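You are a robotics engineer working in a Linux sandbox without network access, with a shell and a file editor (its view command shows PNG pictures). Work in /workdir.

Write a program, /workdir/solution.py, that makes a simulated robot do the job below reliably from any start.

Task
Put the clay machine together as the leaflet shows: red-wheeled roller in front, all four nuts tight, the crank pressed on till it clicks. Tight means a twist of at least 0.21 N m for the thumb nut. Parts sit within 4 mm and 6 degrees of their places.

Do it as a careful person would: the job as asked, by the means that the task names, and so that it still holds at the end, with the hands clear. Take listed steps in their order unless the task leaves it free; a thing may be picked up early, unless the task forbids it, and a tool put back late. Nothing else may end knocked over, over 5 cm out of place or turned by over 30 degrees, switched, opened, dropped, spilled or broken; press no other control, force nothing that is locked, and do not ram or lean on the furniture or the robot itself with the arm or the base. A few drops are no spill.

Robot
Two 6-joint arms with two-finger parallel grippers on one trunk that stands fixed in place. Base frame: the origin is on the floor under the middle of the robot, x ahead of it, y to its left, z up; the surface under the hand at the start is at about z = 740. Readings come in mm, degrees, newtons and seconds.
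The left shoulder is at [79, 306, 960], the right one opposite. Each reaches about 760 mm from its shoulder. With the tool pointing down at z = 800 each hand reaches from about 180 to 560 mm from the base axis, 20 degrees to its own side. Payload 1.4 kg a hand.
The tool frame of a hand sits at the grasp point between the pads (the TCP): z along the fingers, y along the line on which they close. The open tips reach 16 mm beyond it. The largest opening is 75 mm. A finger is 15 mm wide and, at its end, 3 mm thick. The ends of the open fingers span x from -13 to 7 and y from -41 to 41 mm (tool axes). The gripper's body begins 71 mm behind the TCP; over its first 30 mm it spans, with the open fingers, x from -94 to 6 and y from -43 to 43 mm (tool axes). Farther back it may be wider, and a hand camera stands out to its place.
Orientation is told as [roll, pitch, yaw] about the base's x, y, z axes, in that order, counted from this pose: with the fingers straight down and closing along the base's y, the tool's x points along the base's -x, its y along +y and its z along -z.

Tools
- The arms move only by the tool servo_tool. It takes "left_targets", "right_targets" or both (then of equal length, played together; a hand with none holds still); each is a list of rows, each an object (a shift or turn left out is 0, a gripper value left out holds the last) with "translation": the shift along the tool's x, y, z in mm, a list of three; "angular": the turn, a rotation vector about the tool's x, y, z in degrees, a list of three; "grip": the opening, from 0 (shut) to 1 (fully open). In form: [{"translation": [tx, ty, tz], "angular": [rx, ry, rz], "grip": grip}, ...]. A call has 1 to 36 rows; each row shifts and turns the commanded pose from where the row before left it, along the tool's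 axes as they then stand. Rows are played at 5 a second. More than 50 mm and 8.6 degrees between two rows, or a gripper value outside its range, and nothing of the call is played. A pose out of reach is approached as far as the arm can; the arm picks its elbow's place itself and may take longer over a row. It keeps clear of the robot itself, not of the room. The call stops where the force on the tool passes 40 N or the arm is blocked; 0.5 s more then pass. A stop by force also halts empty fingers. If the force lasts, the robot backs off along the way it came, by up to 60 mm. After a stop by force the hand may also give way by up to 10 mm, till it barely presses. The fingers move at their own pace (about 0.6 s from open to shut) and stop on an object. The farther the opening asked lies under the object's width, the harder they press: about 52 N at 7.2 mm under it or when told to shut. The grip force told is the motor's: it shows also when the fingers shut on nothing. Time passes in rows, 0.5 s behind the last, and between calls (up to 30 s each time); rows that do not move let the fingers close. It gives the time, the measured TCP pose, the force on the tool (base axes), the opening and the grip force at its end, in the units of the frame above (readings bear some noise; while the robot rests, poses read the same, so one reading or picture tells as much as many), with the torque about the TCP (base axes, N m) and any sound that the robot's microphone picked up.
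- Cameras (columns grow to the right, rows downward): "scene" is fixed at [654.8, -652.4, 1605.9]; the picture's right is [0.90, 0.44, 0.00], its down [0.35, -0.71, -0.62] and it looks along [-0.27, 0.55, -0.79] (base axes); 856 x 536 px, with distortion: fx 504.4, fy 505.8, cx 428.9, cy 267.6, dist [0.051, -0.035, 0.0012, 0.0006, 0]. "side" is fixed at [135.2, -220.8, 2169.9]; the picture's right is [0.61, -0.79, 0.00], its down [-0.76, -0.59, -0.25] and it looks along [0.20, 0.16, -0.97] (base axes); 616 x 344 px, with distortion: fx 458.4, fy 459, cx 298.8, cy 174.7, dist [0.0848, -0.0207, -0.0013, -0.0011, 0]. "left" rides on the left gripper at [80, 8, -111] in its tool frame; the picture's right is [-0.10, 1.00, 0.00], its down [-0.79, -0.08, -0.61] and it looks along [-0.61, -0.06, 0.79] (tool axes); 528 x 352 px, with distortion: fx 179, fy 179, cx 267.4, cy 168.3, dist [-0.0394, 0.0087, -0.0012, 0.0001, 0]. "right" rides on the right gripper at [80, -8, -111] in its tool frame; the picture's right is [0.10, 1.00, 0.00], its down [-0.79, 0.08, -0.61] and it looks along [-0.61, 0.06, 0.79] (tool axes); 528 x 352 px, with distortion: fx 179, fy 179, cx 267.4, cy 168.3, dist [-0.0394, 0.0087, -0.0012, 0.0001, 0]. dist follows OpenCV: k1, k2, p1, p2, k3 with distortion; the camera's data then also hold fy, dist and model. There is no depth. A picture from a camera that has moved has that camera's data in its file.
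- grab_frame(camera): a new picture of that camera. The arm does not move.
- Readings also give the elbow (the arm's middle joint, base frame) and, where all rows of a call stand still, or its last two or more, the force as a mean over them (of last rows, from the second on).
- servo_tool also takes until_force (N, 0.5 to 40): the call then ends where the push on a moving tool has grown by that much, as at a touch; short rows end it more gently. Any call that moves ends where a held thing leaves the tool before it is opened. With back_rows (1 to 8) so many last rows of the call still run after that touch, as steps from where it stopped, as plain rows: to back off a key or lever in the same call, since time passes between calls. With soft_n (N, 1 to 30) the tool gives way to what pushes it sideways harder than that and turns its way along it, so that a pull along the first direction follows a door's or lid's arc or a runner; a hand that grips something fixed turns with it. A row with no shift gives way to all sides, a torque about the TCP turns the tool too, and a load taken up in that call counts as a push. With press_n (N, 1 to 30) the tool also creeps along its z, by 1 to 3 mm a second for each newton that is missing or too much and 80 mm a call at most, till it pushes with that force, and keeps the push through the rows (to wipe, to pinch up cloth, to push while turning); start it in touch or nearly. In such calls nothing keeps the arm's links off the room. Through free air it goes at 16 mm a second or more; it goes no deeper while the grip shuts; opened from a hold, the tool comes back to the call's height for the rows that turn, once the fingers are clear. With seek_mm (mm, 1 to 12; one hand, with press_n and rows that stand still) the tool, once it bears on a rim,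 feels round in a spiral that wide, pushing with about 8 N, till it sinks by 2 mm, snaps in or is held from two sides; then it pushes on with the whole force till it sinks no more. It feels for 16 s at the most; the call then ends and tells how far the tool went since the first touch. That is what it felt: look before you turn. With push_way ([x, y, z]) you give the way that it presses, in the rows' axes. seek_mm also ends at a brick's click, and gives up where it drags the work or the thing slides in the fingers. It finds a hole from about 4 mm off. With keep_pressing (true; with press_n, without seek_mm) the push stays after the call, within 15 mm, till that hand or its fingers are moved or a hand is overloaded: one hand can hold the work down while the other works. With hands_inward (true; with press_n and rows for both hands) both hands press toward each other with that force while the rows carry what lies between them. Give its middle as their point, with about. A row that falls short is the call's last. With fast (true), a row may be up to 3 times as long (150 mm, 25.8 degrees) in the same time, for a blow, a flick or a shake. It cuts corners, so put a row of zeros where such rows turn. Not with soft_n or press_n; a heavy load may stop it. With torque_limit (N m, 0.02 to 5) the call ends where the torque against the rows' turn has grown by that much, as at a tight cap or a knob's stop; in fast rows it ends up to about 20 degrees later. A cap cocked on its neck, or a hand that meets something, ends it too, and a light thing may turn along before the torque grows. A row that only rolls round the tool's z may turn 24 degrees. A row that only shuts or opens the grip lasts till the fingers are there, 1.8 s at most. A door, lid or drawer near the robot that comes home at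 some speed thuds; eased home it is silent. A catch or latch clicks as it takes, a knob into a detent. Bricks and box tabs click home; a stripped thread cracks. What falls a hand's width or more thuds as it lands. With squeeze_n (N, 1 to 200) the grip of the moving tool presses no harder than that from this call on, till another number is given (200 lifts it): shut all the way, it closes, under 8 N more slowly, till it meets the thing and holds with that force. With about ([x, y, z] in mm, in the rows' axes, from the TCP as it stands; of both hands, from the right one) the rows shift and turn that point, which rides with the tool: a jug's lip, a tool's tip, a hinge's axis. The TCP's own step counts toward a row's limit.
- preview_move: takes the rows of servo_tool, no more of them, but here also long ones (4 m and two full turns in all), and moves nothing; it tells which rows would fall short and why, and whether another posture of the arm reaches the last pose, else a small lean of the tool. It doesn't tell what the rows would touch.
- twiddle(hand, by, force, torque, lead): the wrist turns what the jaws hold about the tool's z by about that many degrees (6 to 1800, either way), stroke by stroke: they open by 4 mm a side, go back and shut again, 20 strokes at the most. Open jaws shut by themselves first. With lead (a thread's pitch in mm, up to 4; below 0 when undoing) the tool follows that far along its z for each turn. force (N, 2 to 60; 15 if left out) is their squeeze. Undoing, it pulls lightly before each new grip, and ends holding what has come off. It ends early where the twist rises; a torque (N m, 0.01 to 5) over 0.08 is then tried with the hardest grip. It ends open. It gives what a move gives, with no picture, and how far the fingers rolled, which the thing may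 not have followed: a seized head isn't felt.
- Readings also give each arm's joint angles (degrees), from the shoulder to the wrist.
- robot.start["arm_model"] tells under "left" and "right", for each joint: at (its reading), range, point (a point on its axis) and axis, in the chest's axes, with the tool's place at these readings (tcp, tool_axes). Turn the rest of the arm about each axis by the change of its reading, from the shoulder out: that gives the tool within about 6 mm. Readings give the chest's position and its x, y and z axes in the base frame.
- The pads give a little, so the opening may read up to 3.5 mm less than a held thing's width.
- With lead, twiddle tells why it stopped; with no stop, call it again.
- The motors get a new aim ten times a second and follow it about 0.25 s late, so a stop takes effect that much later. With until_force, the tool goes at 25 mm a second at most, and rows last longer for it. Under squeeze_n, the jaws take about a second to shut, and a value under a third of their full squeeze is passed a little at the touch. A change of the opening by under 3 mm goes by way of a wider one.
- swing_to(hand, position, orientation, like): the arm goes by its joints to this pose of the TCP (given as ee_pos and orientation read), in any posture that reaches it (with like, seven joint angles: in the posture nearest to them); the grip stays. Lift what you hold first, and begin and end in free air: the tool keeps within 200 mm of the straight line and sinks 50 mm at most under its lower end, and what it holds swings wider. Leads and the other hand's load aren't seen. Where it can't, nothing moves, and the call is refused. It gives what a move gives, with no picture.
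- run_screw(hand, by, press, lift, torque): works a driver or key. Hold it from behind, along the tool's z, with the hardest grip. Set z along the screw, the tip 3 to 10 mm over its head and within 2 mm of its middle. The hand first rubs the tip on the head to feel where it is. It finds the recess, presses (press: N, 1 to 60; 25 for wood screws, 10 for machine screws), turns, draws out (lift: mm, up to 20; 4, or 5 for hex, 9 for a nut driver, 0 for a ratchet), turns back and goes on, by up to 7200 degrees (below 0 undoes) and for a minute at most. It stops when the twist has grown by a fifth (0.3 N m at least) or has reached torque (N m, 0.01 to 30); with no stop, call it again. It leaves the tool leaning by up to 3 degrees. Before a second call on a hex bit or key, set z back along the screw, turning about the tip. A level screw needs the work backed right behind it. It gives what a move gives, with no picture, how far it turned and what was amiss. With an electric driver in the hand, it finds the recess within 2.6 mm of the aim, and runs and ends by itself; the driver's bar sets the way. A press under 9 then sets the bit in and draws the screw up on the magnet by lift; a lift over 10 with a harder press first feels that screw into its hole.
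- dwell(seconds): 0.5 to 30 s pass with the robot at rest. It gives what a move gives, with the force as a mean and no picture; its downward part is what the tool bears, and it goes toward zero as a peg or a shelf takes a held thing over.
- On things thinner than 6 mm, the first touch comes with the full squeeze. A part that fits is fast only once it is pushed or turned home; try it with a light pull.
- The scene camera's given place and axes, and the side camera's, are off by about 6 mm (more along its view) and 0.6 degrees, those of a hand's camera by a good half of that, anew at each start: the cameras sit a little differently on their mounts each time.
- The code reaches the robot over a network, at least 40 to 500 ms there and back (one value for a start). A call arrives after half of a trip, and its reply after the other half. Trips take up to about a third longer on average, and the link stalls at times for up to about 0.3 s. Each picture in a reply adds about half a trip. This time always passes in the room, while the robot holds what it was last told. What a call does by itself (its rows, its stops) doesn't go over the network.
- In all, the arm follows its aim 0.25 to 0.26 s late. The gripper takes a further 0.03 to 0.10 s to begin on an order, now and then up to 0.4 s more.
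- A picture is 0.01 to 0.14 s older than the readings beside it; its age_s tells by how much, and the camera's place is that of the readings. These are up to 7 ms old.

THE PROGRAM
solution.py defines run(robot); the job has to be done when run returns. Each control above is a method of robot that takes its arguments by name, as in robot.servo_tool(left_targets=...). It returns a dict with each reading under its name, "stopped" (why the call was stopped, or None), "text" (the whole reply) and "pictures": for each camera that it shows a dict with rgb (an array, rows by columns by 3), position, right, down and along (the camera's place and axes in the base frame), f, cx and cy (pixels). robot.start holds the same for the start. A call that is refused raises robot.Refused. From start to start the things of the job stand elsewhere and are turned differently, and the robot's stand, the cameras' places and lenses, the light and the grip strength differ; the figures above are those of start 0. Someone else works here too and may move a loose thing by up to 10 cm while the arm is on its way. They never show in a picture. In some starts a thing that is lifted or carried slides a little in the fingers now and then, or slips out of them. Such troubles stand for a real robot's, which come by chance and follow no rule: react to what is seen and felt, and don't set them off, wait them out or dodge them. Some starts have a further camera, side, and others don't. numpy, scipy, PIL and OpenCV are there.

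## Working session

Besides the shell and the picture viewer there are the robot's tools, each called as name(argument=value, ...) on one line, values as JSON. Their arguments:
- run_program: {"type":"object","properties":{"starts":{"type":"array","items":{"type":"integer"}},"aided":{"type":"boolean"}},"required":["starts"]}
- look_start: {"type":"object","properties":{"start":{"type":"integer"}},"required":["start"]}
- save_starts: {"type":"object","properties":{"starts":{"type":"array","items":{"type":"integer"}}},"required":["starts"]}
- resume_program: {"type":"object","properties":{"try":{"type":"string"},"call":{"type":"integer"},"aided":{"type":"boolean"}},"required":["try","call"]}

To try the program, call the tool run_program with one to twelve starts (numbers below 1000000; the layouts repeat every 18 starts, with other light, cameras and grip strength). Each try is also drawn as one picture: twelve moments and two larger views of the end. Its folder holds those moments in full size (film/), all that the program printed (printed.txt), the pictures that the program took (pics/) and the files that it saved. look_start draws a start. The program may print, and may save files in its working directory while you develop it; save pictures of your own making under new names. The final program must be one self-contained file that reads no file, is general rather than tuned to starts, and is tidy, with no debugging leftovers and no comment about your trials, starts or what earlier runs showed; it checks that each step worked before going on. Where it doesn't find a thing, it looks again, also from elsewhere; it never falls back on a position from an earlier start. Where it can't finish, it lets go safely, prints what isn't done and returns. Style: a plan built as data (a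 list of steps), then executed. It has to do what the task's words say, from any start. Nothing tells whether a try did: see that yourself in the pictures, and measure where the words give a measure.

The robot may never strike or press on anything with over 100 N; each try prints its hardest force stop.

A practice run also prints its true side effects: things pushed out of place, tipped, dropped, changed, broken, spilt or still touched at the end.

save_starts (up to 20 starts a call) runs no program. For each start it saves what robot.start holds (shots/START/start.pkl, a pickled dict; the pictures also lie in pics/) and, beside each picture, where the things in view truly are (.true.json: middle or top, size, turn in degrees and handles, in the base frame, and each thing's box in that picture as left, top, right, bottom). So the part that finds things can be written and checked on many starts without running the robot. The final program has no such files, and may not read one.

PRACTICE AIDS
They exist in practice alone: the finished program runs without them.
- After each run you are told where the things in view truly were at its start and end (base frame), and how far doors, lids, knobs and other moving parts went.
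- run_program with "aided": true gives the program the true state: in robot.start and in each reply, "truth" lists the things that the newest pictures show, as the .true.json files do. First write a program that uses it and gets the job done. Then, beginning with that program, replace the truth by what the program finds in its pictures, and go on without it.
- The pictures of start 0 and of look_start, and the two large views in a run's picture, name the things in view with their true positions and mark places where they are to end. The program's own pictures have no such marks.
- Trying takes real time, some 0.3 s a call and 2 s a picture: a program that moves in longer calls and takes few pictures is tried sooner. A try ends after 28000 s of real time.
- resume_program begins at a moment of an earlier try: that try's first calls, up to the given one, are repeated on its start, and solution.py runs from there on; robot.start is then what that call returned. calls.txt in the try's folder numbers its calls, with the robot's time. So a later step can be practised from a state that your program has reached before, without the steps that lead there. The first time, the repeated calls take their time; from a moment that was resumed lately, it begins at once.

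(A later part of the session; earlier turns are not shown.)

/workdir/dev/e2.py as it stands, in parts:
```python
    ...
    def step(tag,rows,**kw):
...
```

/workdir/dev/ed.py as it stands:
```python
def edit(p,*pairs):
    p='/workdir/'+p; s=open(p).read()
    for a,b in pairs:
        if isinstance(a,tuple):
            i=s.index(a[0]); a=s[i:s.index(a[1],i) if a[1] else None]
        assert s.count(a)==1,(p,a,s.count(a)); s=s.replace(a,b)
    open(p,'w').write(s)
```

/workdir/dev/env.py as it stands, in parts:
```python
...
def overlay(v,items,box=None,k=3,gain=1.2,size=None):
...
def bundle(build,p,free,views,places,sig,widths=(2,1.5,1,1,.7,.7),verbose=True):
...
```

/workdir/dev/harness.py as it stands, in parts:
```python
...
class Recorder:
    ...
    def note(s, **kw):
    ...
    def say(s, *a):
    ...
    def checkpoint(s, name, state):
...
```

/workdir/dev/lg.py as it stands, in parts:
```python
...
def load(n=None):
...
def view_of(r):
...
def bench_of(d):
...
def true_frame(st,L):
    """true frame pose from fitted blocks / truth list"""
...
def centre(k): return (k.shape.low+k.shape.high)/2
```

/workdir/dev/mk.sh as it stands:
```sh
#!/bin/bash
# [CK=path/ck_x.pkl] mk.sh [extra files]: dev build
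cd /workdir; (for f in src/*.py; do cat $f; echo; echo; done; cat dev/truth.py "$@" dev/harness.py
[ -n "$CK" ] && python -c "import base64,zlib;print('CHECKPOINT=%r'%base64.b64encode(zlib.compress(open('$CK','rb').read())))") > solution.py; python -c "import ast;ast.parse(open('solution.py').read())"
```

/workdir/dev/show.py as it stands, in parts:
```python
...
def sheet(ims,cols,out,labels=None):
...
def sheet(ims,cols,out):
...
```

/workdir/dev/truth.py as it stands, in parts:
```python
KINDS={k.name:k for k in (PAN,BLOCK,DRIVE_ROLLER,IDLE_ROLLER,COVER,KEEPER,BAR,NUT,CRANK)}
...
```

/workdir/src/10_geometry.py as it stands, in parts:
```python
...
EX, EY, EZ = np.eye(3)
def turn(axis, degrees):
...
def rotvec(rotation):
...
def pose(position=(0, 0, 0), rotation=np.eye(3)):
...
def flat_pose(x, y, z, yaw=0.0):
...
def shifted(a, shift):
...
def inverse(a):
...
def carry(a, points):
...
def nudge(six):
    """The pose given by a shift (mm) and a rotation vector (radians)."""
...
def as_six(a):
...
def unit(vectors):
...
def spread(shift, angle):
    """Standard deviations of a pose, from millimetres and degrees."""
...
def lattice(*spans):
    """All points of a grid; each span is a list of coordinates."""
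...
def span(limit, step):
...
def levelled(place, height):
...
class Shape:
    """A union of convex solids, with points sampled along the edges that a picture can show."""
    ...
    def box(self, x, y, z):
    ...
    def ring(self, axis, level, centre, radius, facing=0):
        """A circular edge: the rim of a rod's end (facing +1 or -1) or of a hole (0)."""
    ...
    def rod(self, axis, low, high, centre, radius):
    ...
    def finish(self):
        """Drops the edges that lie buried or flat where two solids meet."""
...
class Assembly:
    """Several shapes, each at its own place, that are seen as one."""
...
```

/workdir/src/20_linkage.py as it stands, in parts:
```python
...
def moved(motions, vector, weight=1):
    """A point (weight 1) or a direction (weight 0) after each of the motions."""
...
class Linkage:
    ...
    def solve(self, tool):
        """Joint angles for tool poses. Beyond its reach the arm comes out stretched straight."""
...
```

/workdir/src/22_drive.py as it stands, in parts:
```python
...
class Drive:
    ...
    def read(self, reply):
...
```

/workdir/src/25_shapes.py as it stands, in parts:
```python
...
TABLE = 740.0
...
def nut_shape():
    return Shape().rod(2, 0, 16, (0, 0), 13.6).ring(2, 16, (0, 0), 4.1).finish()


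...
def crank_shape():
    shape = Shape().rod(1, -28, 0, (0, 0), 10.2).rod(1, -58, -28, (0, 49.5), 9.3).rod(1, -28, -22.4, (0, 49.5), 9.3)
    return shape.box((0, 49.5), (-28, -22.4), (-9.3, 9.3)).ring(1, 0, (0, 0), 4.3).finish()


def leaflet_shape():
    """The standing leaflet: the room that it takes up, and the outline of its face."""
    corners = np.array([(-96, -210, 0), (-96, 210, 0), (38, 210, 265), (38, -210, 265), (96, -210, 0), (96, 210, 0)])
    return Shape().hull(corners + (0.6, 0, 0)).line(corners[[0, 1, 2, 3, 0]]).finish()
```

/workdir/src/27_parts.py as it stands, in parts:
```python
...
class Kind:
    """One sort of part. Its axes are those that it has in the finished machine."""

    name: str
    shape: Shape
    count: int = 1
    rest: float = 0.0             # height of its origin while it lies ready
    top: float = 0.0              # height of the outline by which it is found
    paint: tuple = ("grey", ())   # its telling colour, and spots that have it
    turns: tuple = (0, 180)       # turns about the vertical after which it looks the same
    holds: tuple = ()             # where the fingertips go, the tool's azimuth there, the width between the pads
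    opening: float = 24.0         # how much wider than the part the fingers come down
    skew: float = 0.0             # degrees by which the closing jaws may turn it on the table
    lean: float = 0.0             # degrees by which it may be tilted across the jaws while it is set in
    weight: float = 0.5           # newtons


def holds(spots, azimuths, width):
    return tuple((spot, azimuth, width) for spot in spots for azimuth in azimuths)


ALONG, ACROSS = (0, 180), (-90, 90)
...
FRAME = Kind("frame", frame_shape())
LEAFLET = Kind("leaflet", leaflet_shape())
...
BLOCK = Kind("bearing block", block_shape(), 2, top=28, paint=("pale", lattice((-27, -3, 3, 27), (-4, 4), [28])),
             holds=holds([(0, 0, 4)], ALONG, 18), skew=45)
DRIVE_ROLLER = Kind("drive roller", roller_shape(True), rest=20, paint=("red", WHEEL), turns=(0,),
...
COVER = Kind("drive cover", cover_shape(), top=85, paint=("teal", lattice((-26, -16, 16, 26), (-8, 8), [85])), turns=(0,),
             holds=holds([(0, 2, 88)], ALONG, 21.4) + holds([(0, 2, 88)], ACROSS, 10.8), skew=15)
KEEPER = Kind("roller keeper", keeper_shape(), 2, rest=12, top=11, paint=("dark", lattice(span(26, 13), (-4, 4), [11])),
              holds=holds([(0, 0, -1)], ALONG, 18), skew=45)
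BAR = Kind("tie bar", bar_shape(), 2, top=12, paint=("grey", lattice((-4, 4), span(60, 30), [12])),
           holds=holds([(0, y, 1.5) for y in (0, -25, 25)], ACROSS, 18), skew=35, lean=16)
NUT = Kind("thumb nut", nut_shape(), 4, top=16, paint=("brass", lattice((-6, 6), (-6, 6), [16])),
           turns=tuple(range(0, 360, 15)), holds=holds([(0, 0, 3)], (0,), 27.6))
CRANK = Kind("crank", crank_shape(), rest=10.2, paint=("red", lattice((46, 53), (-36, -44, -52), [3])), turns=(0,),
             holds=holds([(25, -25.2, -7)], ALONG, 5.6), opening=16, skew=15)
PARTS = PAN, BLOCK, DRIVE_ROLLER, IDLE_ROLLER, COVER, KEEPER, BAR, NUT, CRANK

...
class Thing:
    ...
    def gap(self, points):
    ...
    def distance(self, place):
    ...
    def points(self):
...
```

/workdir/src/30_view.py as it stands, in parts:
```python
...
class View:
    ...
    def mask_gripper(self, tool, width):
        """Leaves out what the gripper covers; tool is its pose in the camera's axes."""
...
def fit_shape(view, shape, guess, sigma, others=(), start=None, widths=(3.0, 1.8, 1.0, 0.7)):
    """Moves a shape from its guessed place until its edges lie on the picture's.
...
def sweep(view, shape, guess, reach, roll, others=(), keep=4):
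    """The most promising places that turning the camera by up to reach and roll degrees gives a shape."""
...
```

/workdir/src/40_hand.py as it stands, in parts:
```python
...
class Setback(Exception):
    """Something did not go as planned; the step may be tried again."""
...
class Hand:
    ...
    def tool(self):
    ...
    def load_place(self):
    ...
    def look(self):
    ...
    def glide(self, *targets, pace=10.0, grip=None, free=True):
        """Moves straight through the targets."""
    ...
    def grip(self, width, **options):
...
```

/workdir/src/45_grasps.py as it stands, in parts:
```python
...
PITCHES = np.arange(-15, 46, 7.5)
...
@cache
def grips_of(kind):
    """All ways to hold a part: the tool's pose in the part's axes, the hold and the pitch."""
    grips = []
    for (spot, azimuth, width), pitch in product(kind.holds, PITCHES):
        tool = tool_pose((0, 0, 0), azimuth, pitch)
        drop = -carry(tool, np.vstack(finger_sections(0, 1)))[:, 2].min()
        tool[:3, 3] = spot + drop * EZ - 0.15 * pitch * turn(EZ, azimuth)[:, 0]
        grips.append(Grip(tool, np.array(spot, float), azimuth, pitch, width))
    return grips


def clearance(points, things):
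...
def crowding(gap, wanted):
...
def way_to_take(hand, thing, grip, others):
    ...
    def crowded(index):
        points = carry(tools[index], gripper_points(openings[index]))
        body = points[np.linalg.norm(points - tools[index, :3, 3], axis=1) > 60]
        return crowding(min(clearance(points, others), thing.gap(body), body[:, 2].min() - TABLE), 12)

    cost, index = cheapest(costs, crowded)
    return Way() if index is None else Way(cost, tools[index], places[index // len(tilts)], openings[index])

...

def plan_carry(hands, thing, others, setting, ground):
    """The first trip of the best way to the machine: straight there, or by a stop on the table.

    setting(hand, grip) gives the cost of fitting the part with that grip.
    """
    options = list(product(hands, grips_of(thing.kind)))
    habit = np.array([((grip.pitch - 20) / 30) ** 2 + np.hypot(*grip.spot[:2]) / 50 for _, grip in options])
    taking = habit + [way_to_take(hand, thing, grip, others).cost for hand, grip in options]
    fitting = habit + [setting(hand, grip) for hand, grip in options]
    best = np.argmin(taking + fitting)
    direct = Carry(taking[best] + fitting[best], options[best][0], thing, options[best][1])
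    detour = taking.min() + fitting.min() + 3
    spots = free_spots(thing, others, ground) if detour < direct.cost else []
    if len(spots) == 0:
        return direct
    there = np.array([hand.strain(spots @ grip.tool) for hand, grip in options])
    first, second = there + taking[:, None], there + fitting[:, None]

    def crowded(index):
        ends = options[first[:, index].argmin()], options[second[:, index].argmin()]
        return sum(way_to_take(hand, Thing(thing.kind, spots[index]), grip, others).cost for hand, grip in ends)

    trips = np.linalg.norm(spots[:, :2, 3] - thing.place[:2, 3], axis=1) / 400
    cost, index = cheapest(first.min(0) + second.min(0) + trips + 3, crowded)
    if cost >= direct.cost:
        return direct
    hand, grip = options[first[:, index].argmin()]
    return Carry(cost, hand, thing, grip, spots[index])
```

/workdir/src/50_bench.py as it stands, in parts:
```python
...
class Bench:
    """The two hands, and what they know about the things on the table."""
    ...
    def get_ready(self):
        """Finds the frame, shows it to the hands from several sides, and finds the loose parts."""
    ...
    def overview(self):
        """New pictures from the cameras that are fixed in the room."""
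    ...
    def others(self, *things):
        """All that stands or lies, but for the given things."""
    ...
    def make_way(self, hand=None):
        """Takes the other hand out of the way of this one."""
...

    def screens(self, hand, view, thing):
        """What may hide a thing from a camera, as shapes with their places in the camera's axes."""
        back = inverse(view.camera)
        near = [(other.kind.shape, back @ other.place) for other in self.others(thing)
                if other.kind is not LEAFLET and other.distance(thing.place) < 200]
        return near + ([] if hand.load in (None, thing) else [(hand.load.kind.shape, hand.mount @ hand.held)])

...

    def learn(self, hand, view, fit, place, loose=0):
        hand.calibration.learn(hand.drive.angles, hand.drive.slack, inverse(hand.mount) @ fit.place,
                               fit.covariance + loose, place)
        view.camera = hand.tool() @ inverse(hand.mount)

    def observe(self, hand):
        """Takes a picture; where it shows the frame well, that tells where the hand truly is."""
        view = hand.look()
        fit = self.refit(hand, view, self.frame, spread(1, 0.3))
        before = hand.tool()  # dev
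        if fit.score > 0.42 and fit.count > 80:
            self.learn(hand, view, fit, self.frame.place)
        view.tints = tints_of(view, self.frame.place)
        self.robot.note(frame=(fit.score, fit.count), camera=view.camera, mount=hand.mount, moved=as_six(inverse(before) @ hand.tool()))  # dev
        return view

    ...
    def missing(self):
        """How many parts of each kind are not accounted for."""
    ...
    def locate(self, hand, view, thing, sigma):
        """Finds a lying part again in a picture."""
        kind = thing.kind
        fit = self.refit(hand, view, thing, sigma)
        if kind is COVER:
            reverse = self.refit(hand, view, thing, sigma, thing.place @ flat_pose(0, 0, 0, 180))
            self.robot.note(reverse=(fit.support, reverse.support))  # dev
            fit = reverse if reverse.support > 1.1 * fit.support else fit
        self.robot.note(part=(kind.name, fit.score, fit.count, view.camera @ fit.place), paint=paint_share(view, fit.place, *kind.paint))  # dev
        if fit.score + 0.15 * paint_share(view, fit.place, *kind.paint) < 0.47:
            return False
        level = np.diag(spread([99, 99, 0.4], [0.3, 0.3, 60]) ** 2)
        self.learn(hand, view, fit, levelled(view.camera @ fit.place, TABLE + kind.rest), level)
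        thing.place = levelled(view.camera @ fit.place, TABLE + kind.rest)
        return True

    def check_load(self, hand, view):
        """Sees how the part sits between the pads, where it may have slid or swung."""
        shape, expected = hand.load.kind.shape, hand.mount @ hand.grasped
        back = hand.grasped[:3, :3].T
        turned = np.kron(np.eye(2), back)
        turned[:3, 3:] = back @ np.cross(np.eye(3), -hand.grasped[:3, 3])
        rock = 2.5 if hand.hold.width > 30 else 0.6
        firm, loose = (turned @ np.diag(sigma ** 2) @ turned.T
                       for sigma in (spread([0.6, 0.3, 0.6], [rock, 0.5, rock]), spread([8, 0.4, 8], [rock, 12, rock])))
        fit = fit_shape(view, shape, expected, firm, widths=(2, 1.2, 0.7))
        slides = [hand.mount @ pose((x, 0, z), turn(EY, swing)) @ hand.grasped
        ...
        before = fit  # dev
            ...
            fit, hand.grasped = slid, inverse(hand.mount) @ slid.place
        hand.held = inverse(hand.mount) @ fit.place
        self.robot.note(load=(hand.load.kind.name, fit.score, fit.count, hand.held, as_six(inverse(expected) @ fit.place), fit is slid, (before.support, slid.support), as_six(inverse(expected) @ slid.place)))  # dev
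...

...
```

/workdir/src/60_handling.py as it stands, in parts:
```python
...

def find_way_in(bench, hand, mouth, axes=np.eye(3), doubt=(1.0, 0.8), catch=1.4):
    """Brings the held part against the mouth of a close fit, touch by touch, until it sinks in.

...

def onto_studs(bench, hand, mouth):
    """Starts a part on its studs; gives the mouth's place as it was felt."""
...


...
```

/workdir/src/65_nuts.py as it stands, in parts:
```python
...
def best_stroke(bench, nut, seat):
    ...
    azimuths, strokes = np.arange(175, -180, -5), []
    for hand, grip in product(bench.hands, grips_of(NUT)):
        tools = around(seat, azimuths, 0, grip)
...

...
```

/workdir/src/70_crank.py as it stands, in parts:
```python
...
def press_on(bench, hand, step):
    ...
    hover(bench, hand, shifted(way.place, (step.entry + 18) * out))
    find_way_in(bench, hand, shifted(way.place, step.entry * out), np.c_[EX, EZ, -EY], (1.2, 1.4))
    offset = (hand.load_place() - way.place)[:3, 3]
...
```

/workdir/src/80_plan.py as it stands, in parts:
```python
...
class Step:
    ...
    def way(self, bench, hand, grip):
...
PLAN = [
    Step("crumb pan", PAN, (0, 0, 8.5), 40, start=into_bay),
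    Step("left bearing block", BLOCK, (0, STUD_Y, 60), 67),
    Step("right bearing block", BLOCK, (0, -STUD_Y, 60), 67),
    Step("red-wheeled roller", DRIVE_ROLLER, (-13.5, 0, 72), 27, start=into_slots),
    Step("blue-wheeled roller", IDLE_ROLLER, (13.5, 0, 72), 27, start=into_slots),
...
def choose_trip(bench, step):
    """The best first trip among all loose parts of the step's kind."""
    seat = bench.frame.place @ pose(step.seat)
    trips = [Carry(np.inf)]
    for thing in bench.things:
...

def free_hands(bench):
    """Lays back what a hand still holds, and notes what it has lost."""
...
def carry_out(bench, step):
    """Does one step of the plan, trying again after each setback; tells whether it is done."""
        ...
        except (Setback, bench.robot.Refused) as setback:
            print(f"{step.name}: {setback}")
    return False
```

```bash
cd /workdir && cat > /tmp/e.py <<'E'
exec(open('/workdir/dev/ed.py').read())
edit('src/50_bench.py',
(('    def screens(self, hand, view, thing):','    def learn(self'),
'''    def screens(self, hand, view, *things):
        """What may hide things from a camera, as shapes with their places in the camera's axes."""
        back = inverse(view.camera)
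        near = [(other.kind.shape, back @ other.place) for other in self.others(*things)
                if other.kind is not LEAFLET and other.distance(things[0].place) < 200]
        return near + ([] if hand.load in (None, *things) else [(hand.load.kind.shape, hand.mount @ hand.held)])

    def refit(self, hand, view, shape, place, screens, sigma):
        """Fits a shape near the place where it is believed to be; sigma is how far it may have moved."""
        guess = inverse(view.camera) @ place
        doubt = hand.calibration.doubt(hand.drive.angles, hand.drive.slack, inverse(hand.mount) @ guess)
        doubt = 4 * doubt + np.diag(sigma ** 2)
        reach = 1.5 * np.degrees(np.sqrt(np.diag(doubt)[:3].max()) / np.linalg.norm(guess[:3, 3]))
        roll = 1.5 * np.degrees(np.sqrt(doubt[5, 5]))
        starts = [guess, *(sweep(view, shape, guess, min(reach, 12), min(roll, 9), screens) if reach > 1.2 else [])]
        return max((fit_shape(view, shape, guess, doubt, screens, start) for start in starts), key=lambda fit: fit.support)

'''),
('''        """Takes a picture; where it shows the frame well, that tells where the hand truly is."""
        view = hand.look()
        fit = self.refit(hand, view, self.frame, spread(1, 0.3))
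''','''        """Takes a picture; where it shows the machine well, that tells where the hand truly is."""
        view = hand.look()
        snug = [thing for thing in self.others() if thing.fitted and thing.kind in (FRAME, BLOCK, KEEPER, BAR)]
        machine = Assembly((thing.kind.shape, inverse(self.frame.place) @ thing.place) for thing in snug)
        fit = self.refit(hand, view, machine, self.frame.place, self.screens(hand, view, *snug), spread(1, 0.3))
'''),
(('        kind = thing.kind\n        fit = self.refit','            self.robot.note(reverse'),
'''        kind, screens = thing.kind, self.screens(hand, view, thing)
        fit = self.refit(hand, view, kind.shape, thing.place, screens, sigma)
        if kind is COVER:
            reverse = self.refit(hand, view, kind.shape, thing.place @ flat_pose(0, 0, 0, 180), screens, sigma)
'''),
('''        thing.place = levelled(view.camera @ fit.place, TABLE + kind.rest)
        return True''','''        lying = inverse(view.camera) @ levelled(view.camera @ fit.place, TABLE + kind.rest)
        fit = fit_shape(view, kind.shape, lying, spread([4, 4, 0.5], [0.3, 0.3, 2]), screens, fit.place, (1.2, 0.7))
        thing.place = levelled(view.camera @ fit.place, TABLE + kind.rest)
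        return True'''),
(('        back = hand.grasped[:3, :3].T\n','        hand.held = inverse(hand.mount) @ fit.place'),
'''        down = unit(-hand.tool()[2, :3] * (1, 0, 1))
        pads = pose(rotation=np.c_[np.cross(EY, down), EY, down])
        within = inverse(hand.grasped) @ pads
        turned = np.kron(np.eye(2), within[:3, :3])
        turned[:3, 3:] = np.cross(np.eye(3), within[:3, 3]) @ within[:3, :3]
        rock = 2.5 if hand.hold.width > 30 else 0.6
        firm, loose = (turned @ np.diag(sigma ** 2) @ turned.T
                       for sigma in (spread([0.6, 0.3, 0.6], [rock, 0.5, rock]), spread([3, 0.4, 4], [rock, 7, rock])))

        def slide(x, z, swing):
            return hand.mount @ pads @ pose((x, 0, z), turn(EY, swing)) @ inverse(within)

        def merit(fit):
            drift = as_six(inverse(slide(0, 2, 0)) @ fit.place)
            return fit.support - drift @ np.linalg.solve(loose, drift)

        fit = fit_shape(view, shape, expected, firm, widths=(2, 1.2, 0.7))
        slid = max((fit_shape(view, shape, slide(0, 2, 0), loose, start=slide(*start))
                    for start in [*lattice([0], (0, 5, 10), (0, -8, 8)), *lattice((-4, 4), (-3, 4), [0])]), key=merit)
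        before = fit  # dev
        if slid.score > 0.35 and merit(slid) > 1.2 * fit.support + 3:
            fit, hand.grasped = slid, inverse(hand.mount) @ slid.place
'''))
edit('src/60_handling.py',
(('def find_way_in(','def onto_studs'),
'''def find_way_in(bench, hand, mouth, axes=np.eye(3), catch=1.4):
    """Brings the held part against the mouth of a close fit, touch by touch, until it sinks in.

    The part goes in against the third of the axes (machine axes); along the first two it must come within catch
    millimetres of the mouth. Each touch on the rim makes the spots around it less likely.
    """
    axes = bench.frame.place[:3, :3] @ axes
    out, shape = axes[:, 2], hand.load.kind.shape
    lever = np.radians(shape.high.max() - 10) if hand.load.kind in (BLOCK, KEEPER, BAR) else 0.0
    spots = lattice(span(6, 0.4), span(6, 0.4))
    sight = axes[:, :2].T @ (mouth @ inverse(hand.held) @ inverse(hand.mount))[:3, 2]
    doubt = np.linalg.inv(0.8 ** 2 * np.eye(2) + 1.3 ** 2 * np.outer(sight, sight))
    chances = (1 + np.einsum("ni,ij,nj->n", spots, doubt, spots) / 4) ** -3
    caught = np.exp(-0.5 * ((spots[:, None] - spots) ** 2).sum(2) / np.hypot(0.6 * catch, 0.5) ** 2)
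    drift, twist = np.zeros(2), 0.0
    for touch in range(24):
        wanted = spots[(caught @ chances).argmax()]
        swivel = (0, 0.6, -0.6)[touch % 3] * (touch >= 12)
        aim = pose(mouth[:3, 3] + axes[:, :2] @ (wanted - drift), turn(out, swivel - twist) @ mouth[:3, :3]) @ inverse(hand.held)
        hand.glide(shifted(aim, 9 * out), shifted(aim, -10 * out), pace=4, free=False)
        place = hand.load_place()
        landed = axes.T @ (place[:3, 3] - mouth[:3, 3])
        askew = np.degrees(rotvec(place[:3, :3] @ mouth[:3, :3].T) @ out) - swivel
        bench.robot.note(touch=(wanted, landed, askew))  # dev
        if -6 < landed[2] < -1.6:
            hand.glide(shifted(aim, -19 * out), pace=4, free=False)
            bench.robot.note(touch=(wanted, axes.T @ (hand.load_place()[:3, 3] - mouth[:3, 3]), askew))  # dev
        if (hand.load_place() - mouth)[:3, 3] @ out < -6:
            return
        fair = 0.85 * np.exp(-(lever * askew / catch) ** 2)
        chances = chances * (1 - fair * np.exp(-(((spots - landed[:2]) ** 2).sum(1) / catch ** 2) ** 2))
        drift += 0.5 * np.clip(landed[:2] - wanted, -3, 3)
        twist += 0.4 * np.clip(askew, -1, 1)
        if touch % 4 == 3:
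            hand.glide(shifted(hand.tool(), 14 * out), free=False)
            bench.check_load(hand, bench.observe(hand))
    hand.glide(shifted(hand.tool(), 25 * out), free=False)
    raise Setback(f"the {hand.load.kind.name} does not go in")


'''))
edit('src/70_crank.py',(', np.c_[EX, EZ, -EY], (1.2, 1.4))',', np.c_[EX, EZ, -EY])'))
edit('src/27_parts.py',
('''    opening: float = 24.0 ''','''    makeshifts: tuple = ()        # further holds, good enough to bring it to a better spot
    opening: float = 24.0 '''),
('holds=holds([(0, 0, 4)], ALONG, 18), skew=45)','holds=holds([(0, 0, 4)], ALONG, 18), makeshifts=holds(lattice((-35, 35), [0], [4]), ALONG, 18), skew=45)'),
('holds=holds([(0, 0, -1)], ALONG, 18), skew=45)','holds=holds([(0, 0, -1)], ALONG, 18), makeshifts=holds(lattice((-35, 35), [0], [-1]), ALONG, 18), skew=45)'),
('ACROSS, 18), skew=35, lean=16)','ACROSS, 18),\n           makeshifts=holds(lattice([0], (-60, 60), [1.5]), ACROSS, 18), skew=35, lean=16)'),
('ACROSS, 10.8), skew=15)','ACROSS, 10.8),\n             makeshifts=holds(lattice((-20, 20), [0], [68]), ALONG, 33), skew=24)'),
('ALONG, 5.6), opening=16, skew=15)','ALONG, 5.6),\n             makeshifts=holds([(0, -12, -7)], ACROSS, 20.4) + holds([(49.5, -43, -7)], ACROSS, 18.6), opening=16, skew=15)'))
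edit('src/45_grasps.py',
('''def grips_of(kind):
    """All ways to hold a part: the tool's pose in the part's axes, the hold and the pitch."""
    grips = []
    for (spot, azimuth, width), pitch in product(kind.holds, PITCHES):''','''def grips_of(holds):
    """All ways to use these holds: the tool's pose in the part's axes, the hold and the pitch."""
    grips = []
    for (spot, azimuth, width), pitch in product(holds, PITCHES):'''),
('''        body = points[np.linalg.norm(points - tools[index, :3, 3], axis=1) > 60]
        return crowding(min(clearance(points, others), thing.gap(body), body[:, 2].min() - TABLE), 12)
''','''        body = points[np.linalg.norm(points - tools[index, :3, 3], axis=1) > 60]
        swung = carry(tools[index] @ inverse(grip.askew(0, rolls[index])), kind.shape.points[::5])
        return (crowding(min(clearance(points, others), thing.gap(body), body[:, 2].min() - TABLE), 12)
                + 4 * (skews[index] != 0 and clearance(swung, others) < 2))
'''),
('''def plan_carry(hands, thing, others, setting, ground):''','''def plan_carry(hands, thing, holds, others, setting, ground):'''),
('grips_of(thing.kind)))','grips_of(holds)))'),
('''    fitting = habit + [setting(hand, grip) for hand, grip in options]
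''','''    proper = len(grips_of(thing.kind.holds))
    fitting = habit + [setting(hand, grip) if grip in grips_of(holds)[:proper] else np.inf for hand, grip in options]
'''))
edit('src/27_parts.py',('    return tuple((spot, azimuth, width) for','    return tuple((tuple(spot), azimuth, width) for'))
edit('src/65_nuts.py',('grips_of(NUT)','grips_of(NUT.holds)'))
edit('src/80_plan.py',
(('    seat = bench.frame.place @ pose(step.seat)\n    trips','def free_hands'),
'''    kind, seat = step.kind, bench.frame.place @ pose(step.seat)
    loose = [thing for thing in bench.things if thing.kind is kind and not thing.fitted]
    if not loose:
        raise Setback(f"no {kind.name} is to be seen")
    setting = cache(lambda hand, grip: step.way(bench, hand, grip).cost)
    for holds in (kind.holds, kind.holds + kind.makeshifts):
        trip = min((plan_carry(bench.hands, thing, holds, bench.others(thing), setting, bench.ground) for thing in loose),
                   key=lambda trip: trip.cost + trip.thing.distance(seat) / 1000)
        if trip.cost < 7:
            break
    if trip.cost == np.inf:
        raise Setback(f"no hand can bring the {kind.name} to its place")
    return trip


'''))
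E
python /tmp/e.py; (python dev/p4.py 0 9 2 0 > /tmp/a.txt 2>&1 & python dev/p4.py 0 5 14 10 > /tmp/b.txt 2>&1; wait; cat /tmp/a.txt /tmp/b.txt)
cat > dev/q9.py <<'E'
# replay check_load on logged pictures
exec(open('/workdir/dev/lg.py').read())
S=pickle.load(open('dev/samples.pkl','rb'))
for d in sorted(glob.glob('runs/%s*'%sys.argv[1])):
    st,L=pickle.load(open(d+'/log.pkl','rb')); b=bench_of(d); F=b.frame.place; T=true_frame(st,L); b.robot.log=[{}]
    for r in L:
        if 'load' in r and (r['load'][5] or r['load'][0] in('crank',)):
            name,score,count,held,change,slid,sup,sl=r['load']; k=KINDS[name]
            h=type('H',(),{})(); h.load=Thing(k,None); h.mount=r['mount']; h.grasped=held@inverse(nudge(change)); h.hold=grips_of(k.holds)[0]; h.tool=lambda:r['camera']@r['mount']
            v=view_of(r); s=r['args']['camera']; v.mask_gripper(r['mount'],[x[s+'_width'] for x in L[:r['n']] if s+'_width' in x][-1])
            b.check_load(h,v); name,score,count,held,change,slid,sup,sl=b.robot.log[-1]['load']
            c=carry(inverse(F)@r['camera']@r['mount']@held,centre(k)); e=c-min([carry(inverse(T),t['centre']) for t in r['truth'] if t['name']==name],key=lambda x:np.linalg.norm(x-c))
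            print(d[-7:],r['n'],name,'%.2f %d'%(score,count),'SLID' if slid else '',np.round(sup),'chg',np.round(change[:3],1),np.round(np.degrees(change[3:]),1),'err',np.round(e,1))
E
python dev/q9.py 026
```

```text
9 t77 right block l3.5 r0.0; drive cover l4.5 r1.0; left keeper r4.8; right keeper r8.6 r0.0; rear tie bar r3.0
2 t52 right keeper r4.7 r0.0
0 t41 drive cover l4.9 r1.7; left keeper r4.6; right keeper l7.5 r0.0; rear tie bar r3.5; front right nut l3.7 r0.0
5 t59 right block l4.7 r1.1; drive cover l7.5 l0.3; right keeper l3.7 r0.3; rear tie bar r5.2
14 t47 right block l7.2 r0.3; front right nut l3.7
10 t28 right keeper l6.8 r0.0; front tie bar r5.4
_start0 78 drive roller 0.55 162 SLID [38. 57.] chg [-0.1 -3.1  0.4] [ 0.2  0.  -0.3] err [0.8 2.2 0.5]
_start0 119 roller keeper 0.67 70 SLID [16. 33.] chg [ 1.6 -0.   2.7] [-0.2 -0.3  0.1] err [-0.9  4.4  1.5]
_start0 171 crank 0.36 89 SLID [ 3. 15.] chg [-0.   0.1 -7.2] [ -0. -11.  -0.] err [-0.3  2.  -5.6]
_start0 212 tie bar 0.58 117 SLID [ 6. 45.] chg [ 0.2 -0.9  5.1] [-0.6 -0.1 -0.2] err [ 1.2  0.2 -1. ]
_start0 230 thumb nut 0.42 44  [10. 14.] chg [0.2 0.  0.2] [-0. -0.  0.] err [1.5 1.4 5.1]
_start0 245 thumb nut 0.48 42  [12. 16.] chg [-0.2 -0.  -0. ] [0. 0. 0.] err [1.1 0.1 7.7]
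start13 129 roller keeper 0.73 70 SLID [14. 37.] chg [ 0.9 -0.   2.1] [0.  0.6 0. ] err [-1.2 -0.   1.1]
start13 148 crank 0.36 70  [11. 17.] chg [0.5 0.  0.4] [-0.3 -0.2 -0.2] err [ 1.8  3.4 -0.1]
start16 120 roller keeper 0.48 61  [17. 18.] chg [-0.1 -0.   0.5] [-0.  -0.2 -0.2] err [-2.6  0.   1.6]
start16 166 crank 0.33 77  [10. 15.] chg [0.1 0.4 0. ] [ 0.2  0.2 -0.5] err [-0.6  2.1  1.3]
_start3 65 drive roller 0.55 180  [63. 73.] chg [ 0.1  0.1 -0.4] [-0.2 -0.1 -0.4] err [-0.2  0.2  1.1]
_start3 122 crank 0.36 67  [11. 15.] chg [-0.1  0.3 -0.5] [ 0.2  0.1 -0.5] err [-1.   2.3 -0.7]
_start5 114 roller keeper 0.68 95 SLID [14. 46.] chg [ 0.2  0.1 -3.4] [-0.1 -1.8  0. ] err [ 1.7 -0.8  1.1]
_start5 132 roller keeper 0.73 96 SLID [19. 51.] chg [ 0.  -0.2 -3.4] [-0.   2.6 -0.2] err [-0.3 -1.8 -0.2]
_start5 180 roller keeper 0.74 77 SLID [18. 42.] chg [-1.   0.1  2.2] [0.2 0.4 0.2] err [-1.5 -1.1 -1.2]
_start5 202 crank 0.36 96 SLID [-1. 15.] chg [-2.3  0.1 -4.9] [-0.  -0.8 -0.1] err [-0.7  2.5  0.7]
_start9 124 drive roller 0.63 158 SLID [25. 68.] chg [-0.2 -2.9 -4.1] [-0.8  0.1 -0.3] err [0.5 1.8 1.6]
_start9 158 roller keeper 0.65 64 SLID [19. 29.] chg [-1.9 -0.   1.4] [-0.1  0.3 -0.3] err [ 1.5 -0.2  0.6]
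```

```bash
cd /workdir && cat > dev/q2.py <<'E'
exec(open('/workdir/dev/lg.py').read())
ims=[]
for n,i in (('026_start13',148),('026_start5',202),('026_start3',122),('026_start0',171),('026_start0',230),('026_start16',208)):
    d,st,L=load(n); r=L[i-1]; v=view_of(r)
    P=r['mount']@r['load'][3]@inverse(nudge(r['load'][4]))
    ims.append(overlay(v,[(KINDS[r['load'][0]].shape,P)],size=(110,85),k=5,gain=1.1))
sheet(ims,2,'v/a.png')
E
python dev/q2.py
```

```text
(no output)
```

View /workdir/v/a.png

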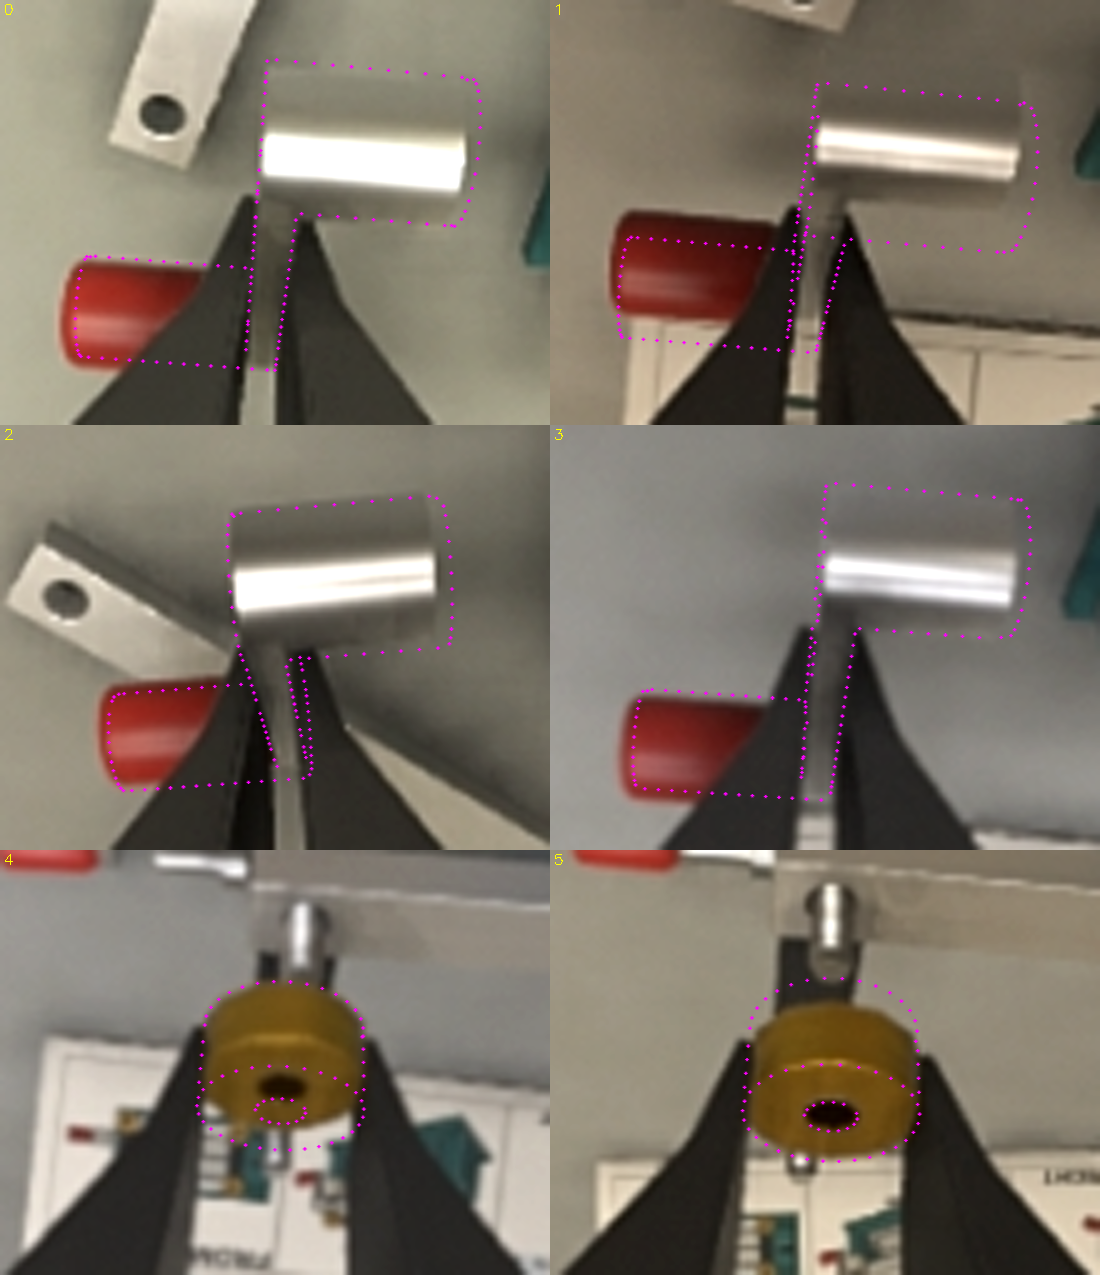

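```bash
cd /workdir && cat > dev/q10.py <<'E'
exec(open('/workdir/dev/lg.py').read())
def gather(name):
    V=[];P=[]
    for d in sorted(glob.glob('runs/026*')):
        st,L=pickle.load(open(d+'/log.pkl','rb'))
        for r in L:
            if 'paint' in r and r['part'][0]==name and r['part'][1]>.45:
                v=view_of(r); s=r['args']['camera']; v.mask_gripper(r['mount'],[x[s+'_width'] for x in L[:r['n']] if s+'_width' in x][-1]); V.append(v); P.append(inverse(v.camera)@levelled(r['part'][3],TABLE+KINDS[name].rest))
    return V,P
def nut(p): return Shape().rod(2,p['h'],16,(0,0),p['r']).rod(2,0,p['h'],(0,0),p['hub']).ring(2,16,(0,0),p['hole']).finish()
V,P=gather('thumb nut'); print(len(V))
p,P=bundle(nut,dict(h=5,r=13.7,hub=8,hole=4.1),['h','r','hole','hub'],V,P,spread([4,4,.5],[.3,.3,.1]))
ims=[overlay(v,[(nut(p),T)],size=(60,45),k=9) for v,T in list(zip(V,P))[1::4][:2]]
def crank(p):
    s=Shape().rod(1,-p['s'],0,(0,0),p['r']).rod(1,-p['L'],-p['s'],(0,p['a']),p['hr']).rod(1,-p['s'],p['t']-p['s'],(0,p['a']),p['w'])
    return s.box((0,p['a']),(-p['s'],p['t']-p['s']),(-p['w'],p['w'])).ring(1,0,(0,0),4.3).finish()
V,P=gather('crank'); print(len(V))
p,P=bundle(crank,dict(s=26.5,r=10.2,L=58,a=49.5,hr=9.6,t=5.6,w=9.3),['s','r','L','a','hr','t','w'],V,P,spread([4,4,.5],[.3,.3,2]))
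ims+=[overlay(v,[(crank(p),T)],size=(108,81),k=5) for v,T in list(zip(V,P))[1::4][:2]]
sheet(ims,2,'v/a.png')
E
python dev/q10.py
```

```text
12
{'h': (5.9, 0.21), 'r': (13.65, 0.06), 'hole': (3.87, 0.09), 'hub': (9.08, 0.23)} [0.63 0.55 0.67 0.64 0.66 0.64 0.68 0.64 0.7  0.65 0.68 0.66]
12
{'s': (29.04, 0.19), 'r': (10.01, 0.07), 'L': (60.79, 0.24), 'a': (50.08, 0.2), 'hr': (9.52, 0.08), 't': (5.66, 0.09), 'w': (7.69, 0.3)} [0.51 0.53 0.47 0.43 0.61 0.58 0.52 0.45 0.42 0.4  0.44 0.45]
```

View /workdir/v/a.png

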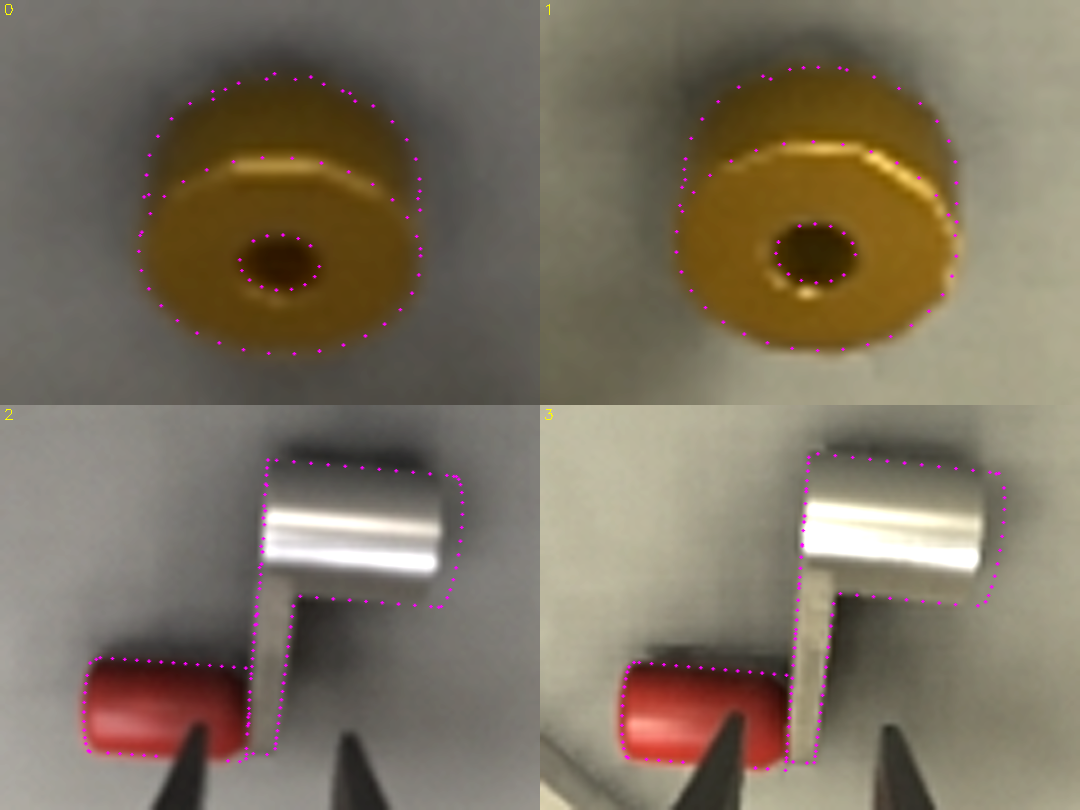

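```bash
cd /workdir && cat > /tmp/e.py <<'E'
exec(open('/workdir/dev/ed.py').read())
edit('src/25_shapes.py',
('Shape().rod(2, 0, 16, (0, 0), 13.6).ring(2, 16, (0, 0), 4.1)','Shape().rod(2, 6, 16, (0, 0), 13.65).rod(2, 0, 6, (0, 0), 9).ring(2, 16, (0, 0), 3.9)'),
(('    shape = Shape().rod(1, -28, 0','def leaflet_shape'),'''    shape = Shape().rod(1, -25.8, 0, (0, 0), 10).rod(1, -57.6, -25.8, (0, 50), 9.5).rod(1, -25.8, -20.1, (0, 50), 7.8)
    return shape.box((0, 50), (-25.8, -20.1), (-7.8, 7.8)).ring(1, 0, (0, 0), 4.3).finish()


'''))
edit('src/27_parts.py',('(25, -25.2, -7)','(25, -23, -6)'),('(49.5, -43, -7)], ACROSS, 18.6','(50, -42, -7)], ACROSS, 19'),('ACROSS, 20.4','ACROSS, 20'),('rest=10.2','rest=10'),('(-36, -44, -52)','(-34, -42, -50)'))
E
python /tmp/e.py; python dev/q9.py 026 | grep -E "crank|nut"; cat > dev/x8.py <<'E'
def run(robot):
    b=Bench(robot); b.get_ready(); robot.say('missing',[k.name for k in b.missing()])
    for i,step in enumerate(PLAN):
        robot.checkpoint(str(i),(b,i))
        if not carry_out(b,step): break
    robot.checkpoint('end',(b,i)); b.make_way(); b.overview()
E
sed -i 's/^            print(f"{step.name}: {setback}")/            print(f"{step.name}: {str(setback)[:90]}")\n            bench.robot.say("SETBACK", step.name, setback)  # dev/' src/80_plan.py; dev/mk.sh dev/x8.py
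```

```text
_start0 171 crank 0.36 82 SLID [ 4. 13.] chg [ 2.7 -0.6 -3.8] [-0.3 -3.5  0.1] err [ 3.3  1.6 -5.3]
_start0 230 thumb nut 0.63 54 SLID [-1. 23.] chg [-0.2  0.  -4.2] [ 0.  -3.5  0. ] err [0.6 1.5 0.7]
_start0 245 thumb nut 0.68 54 SLID [ 3. 26.] chg [-2.5 -0.1 -6.8] [-0.  11.5 -0. ] err [0.5 0.1 0.7]
start13 148 crank 0.24 76  [ 3. 10.] chg [ 0.3 -0.2  0.3] [-0.3 -0.2 -0.1] err [ 2.2  3.5 -0.3]
start16 166 crank 0.33 78  [10. 15.] chg [-0.1  0.1 -0.1] [ 0.3  0.3 -0.3] err [-0.3  2.2  1. ]
_start3 122 crank 0.45 62 SLID [ 7. 15.] chg [-4.9 -0.4  2.7] [-0.1  2.7  0. ] err [-3.5  2.   3.3]
_start5 202 crank 0.41 104 SLID [-3. 21.] chg [ -1.5  -0.3 -10.7] [-0.2 -6.9 -0.1] err [-0.   2.4 -2.5]
```

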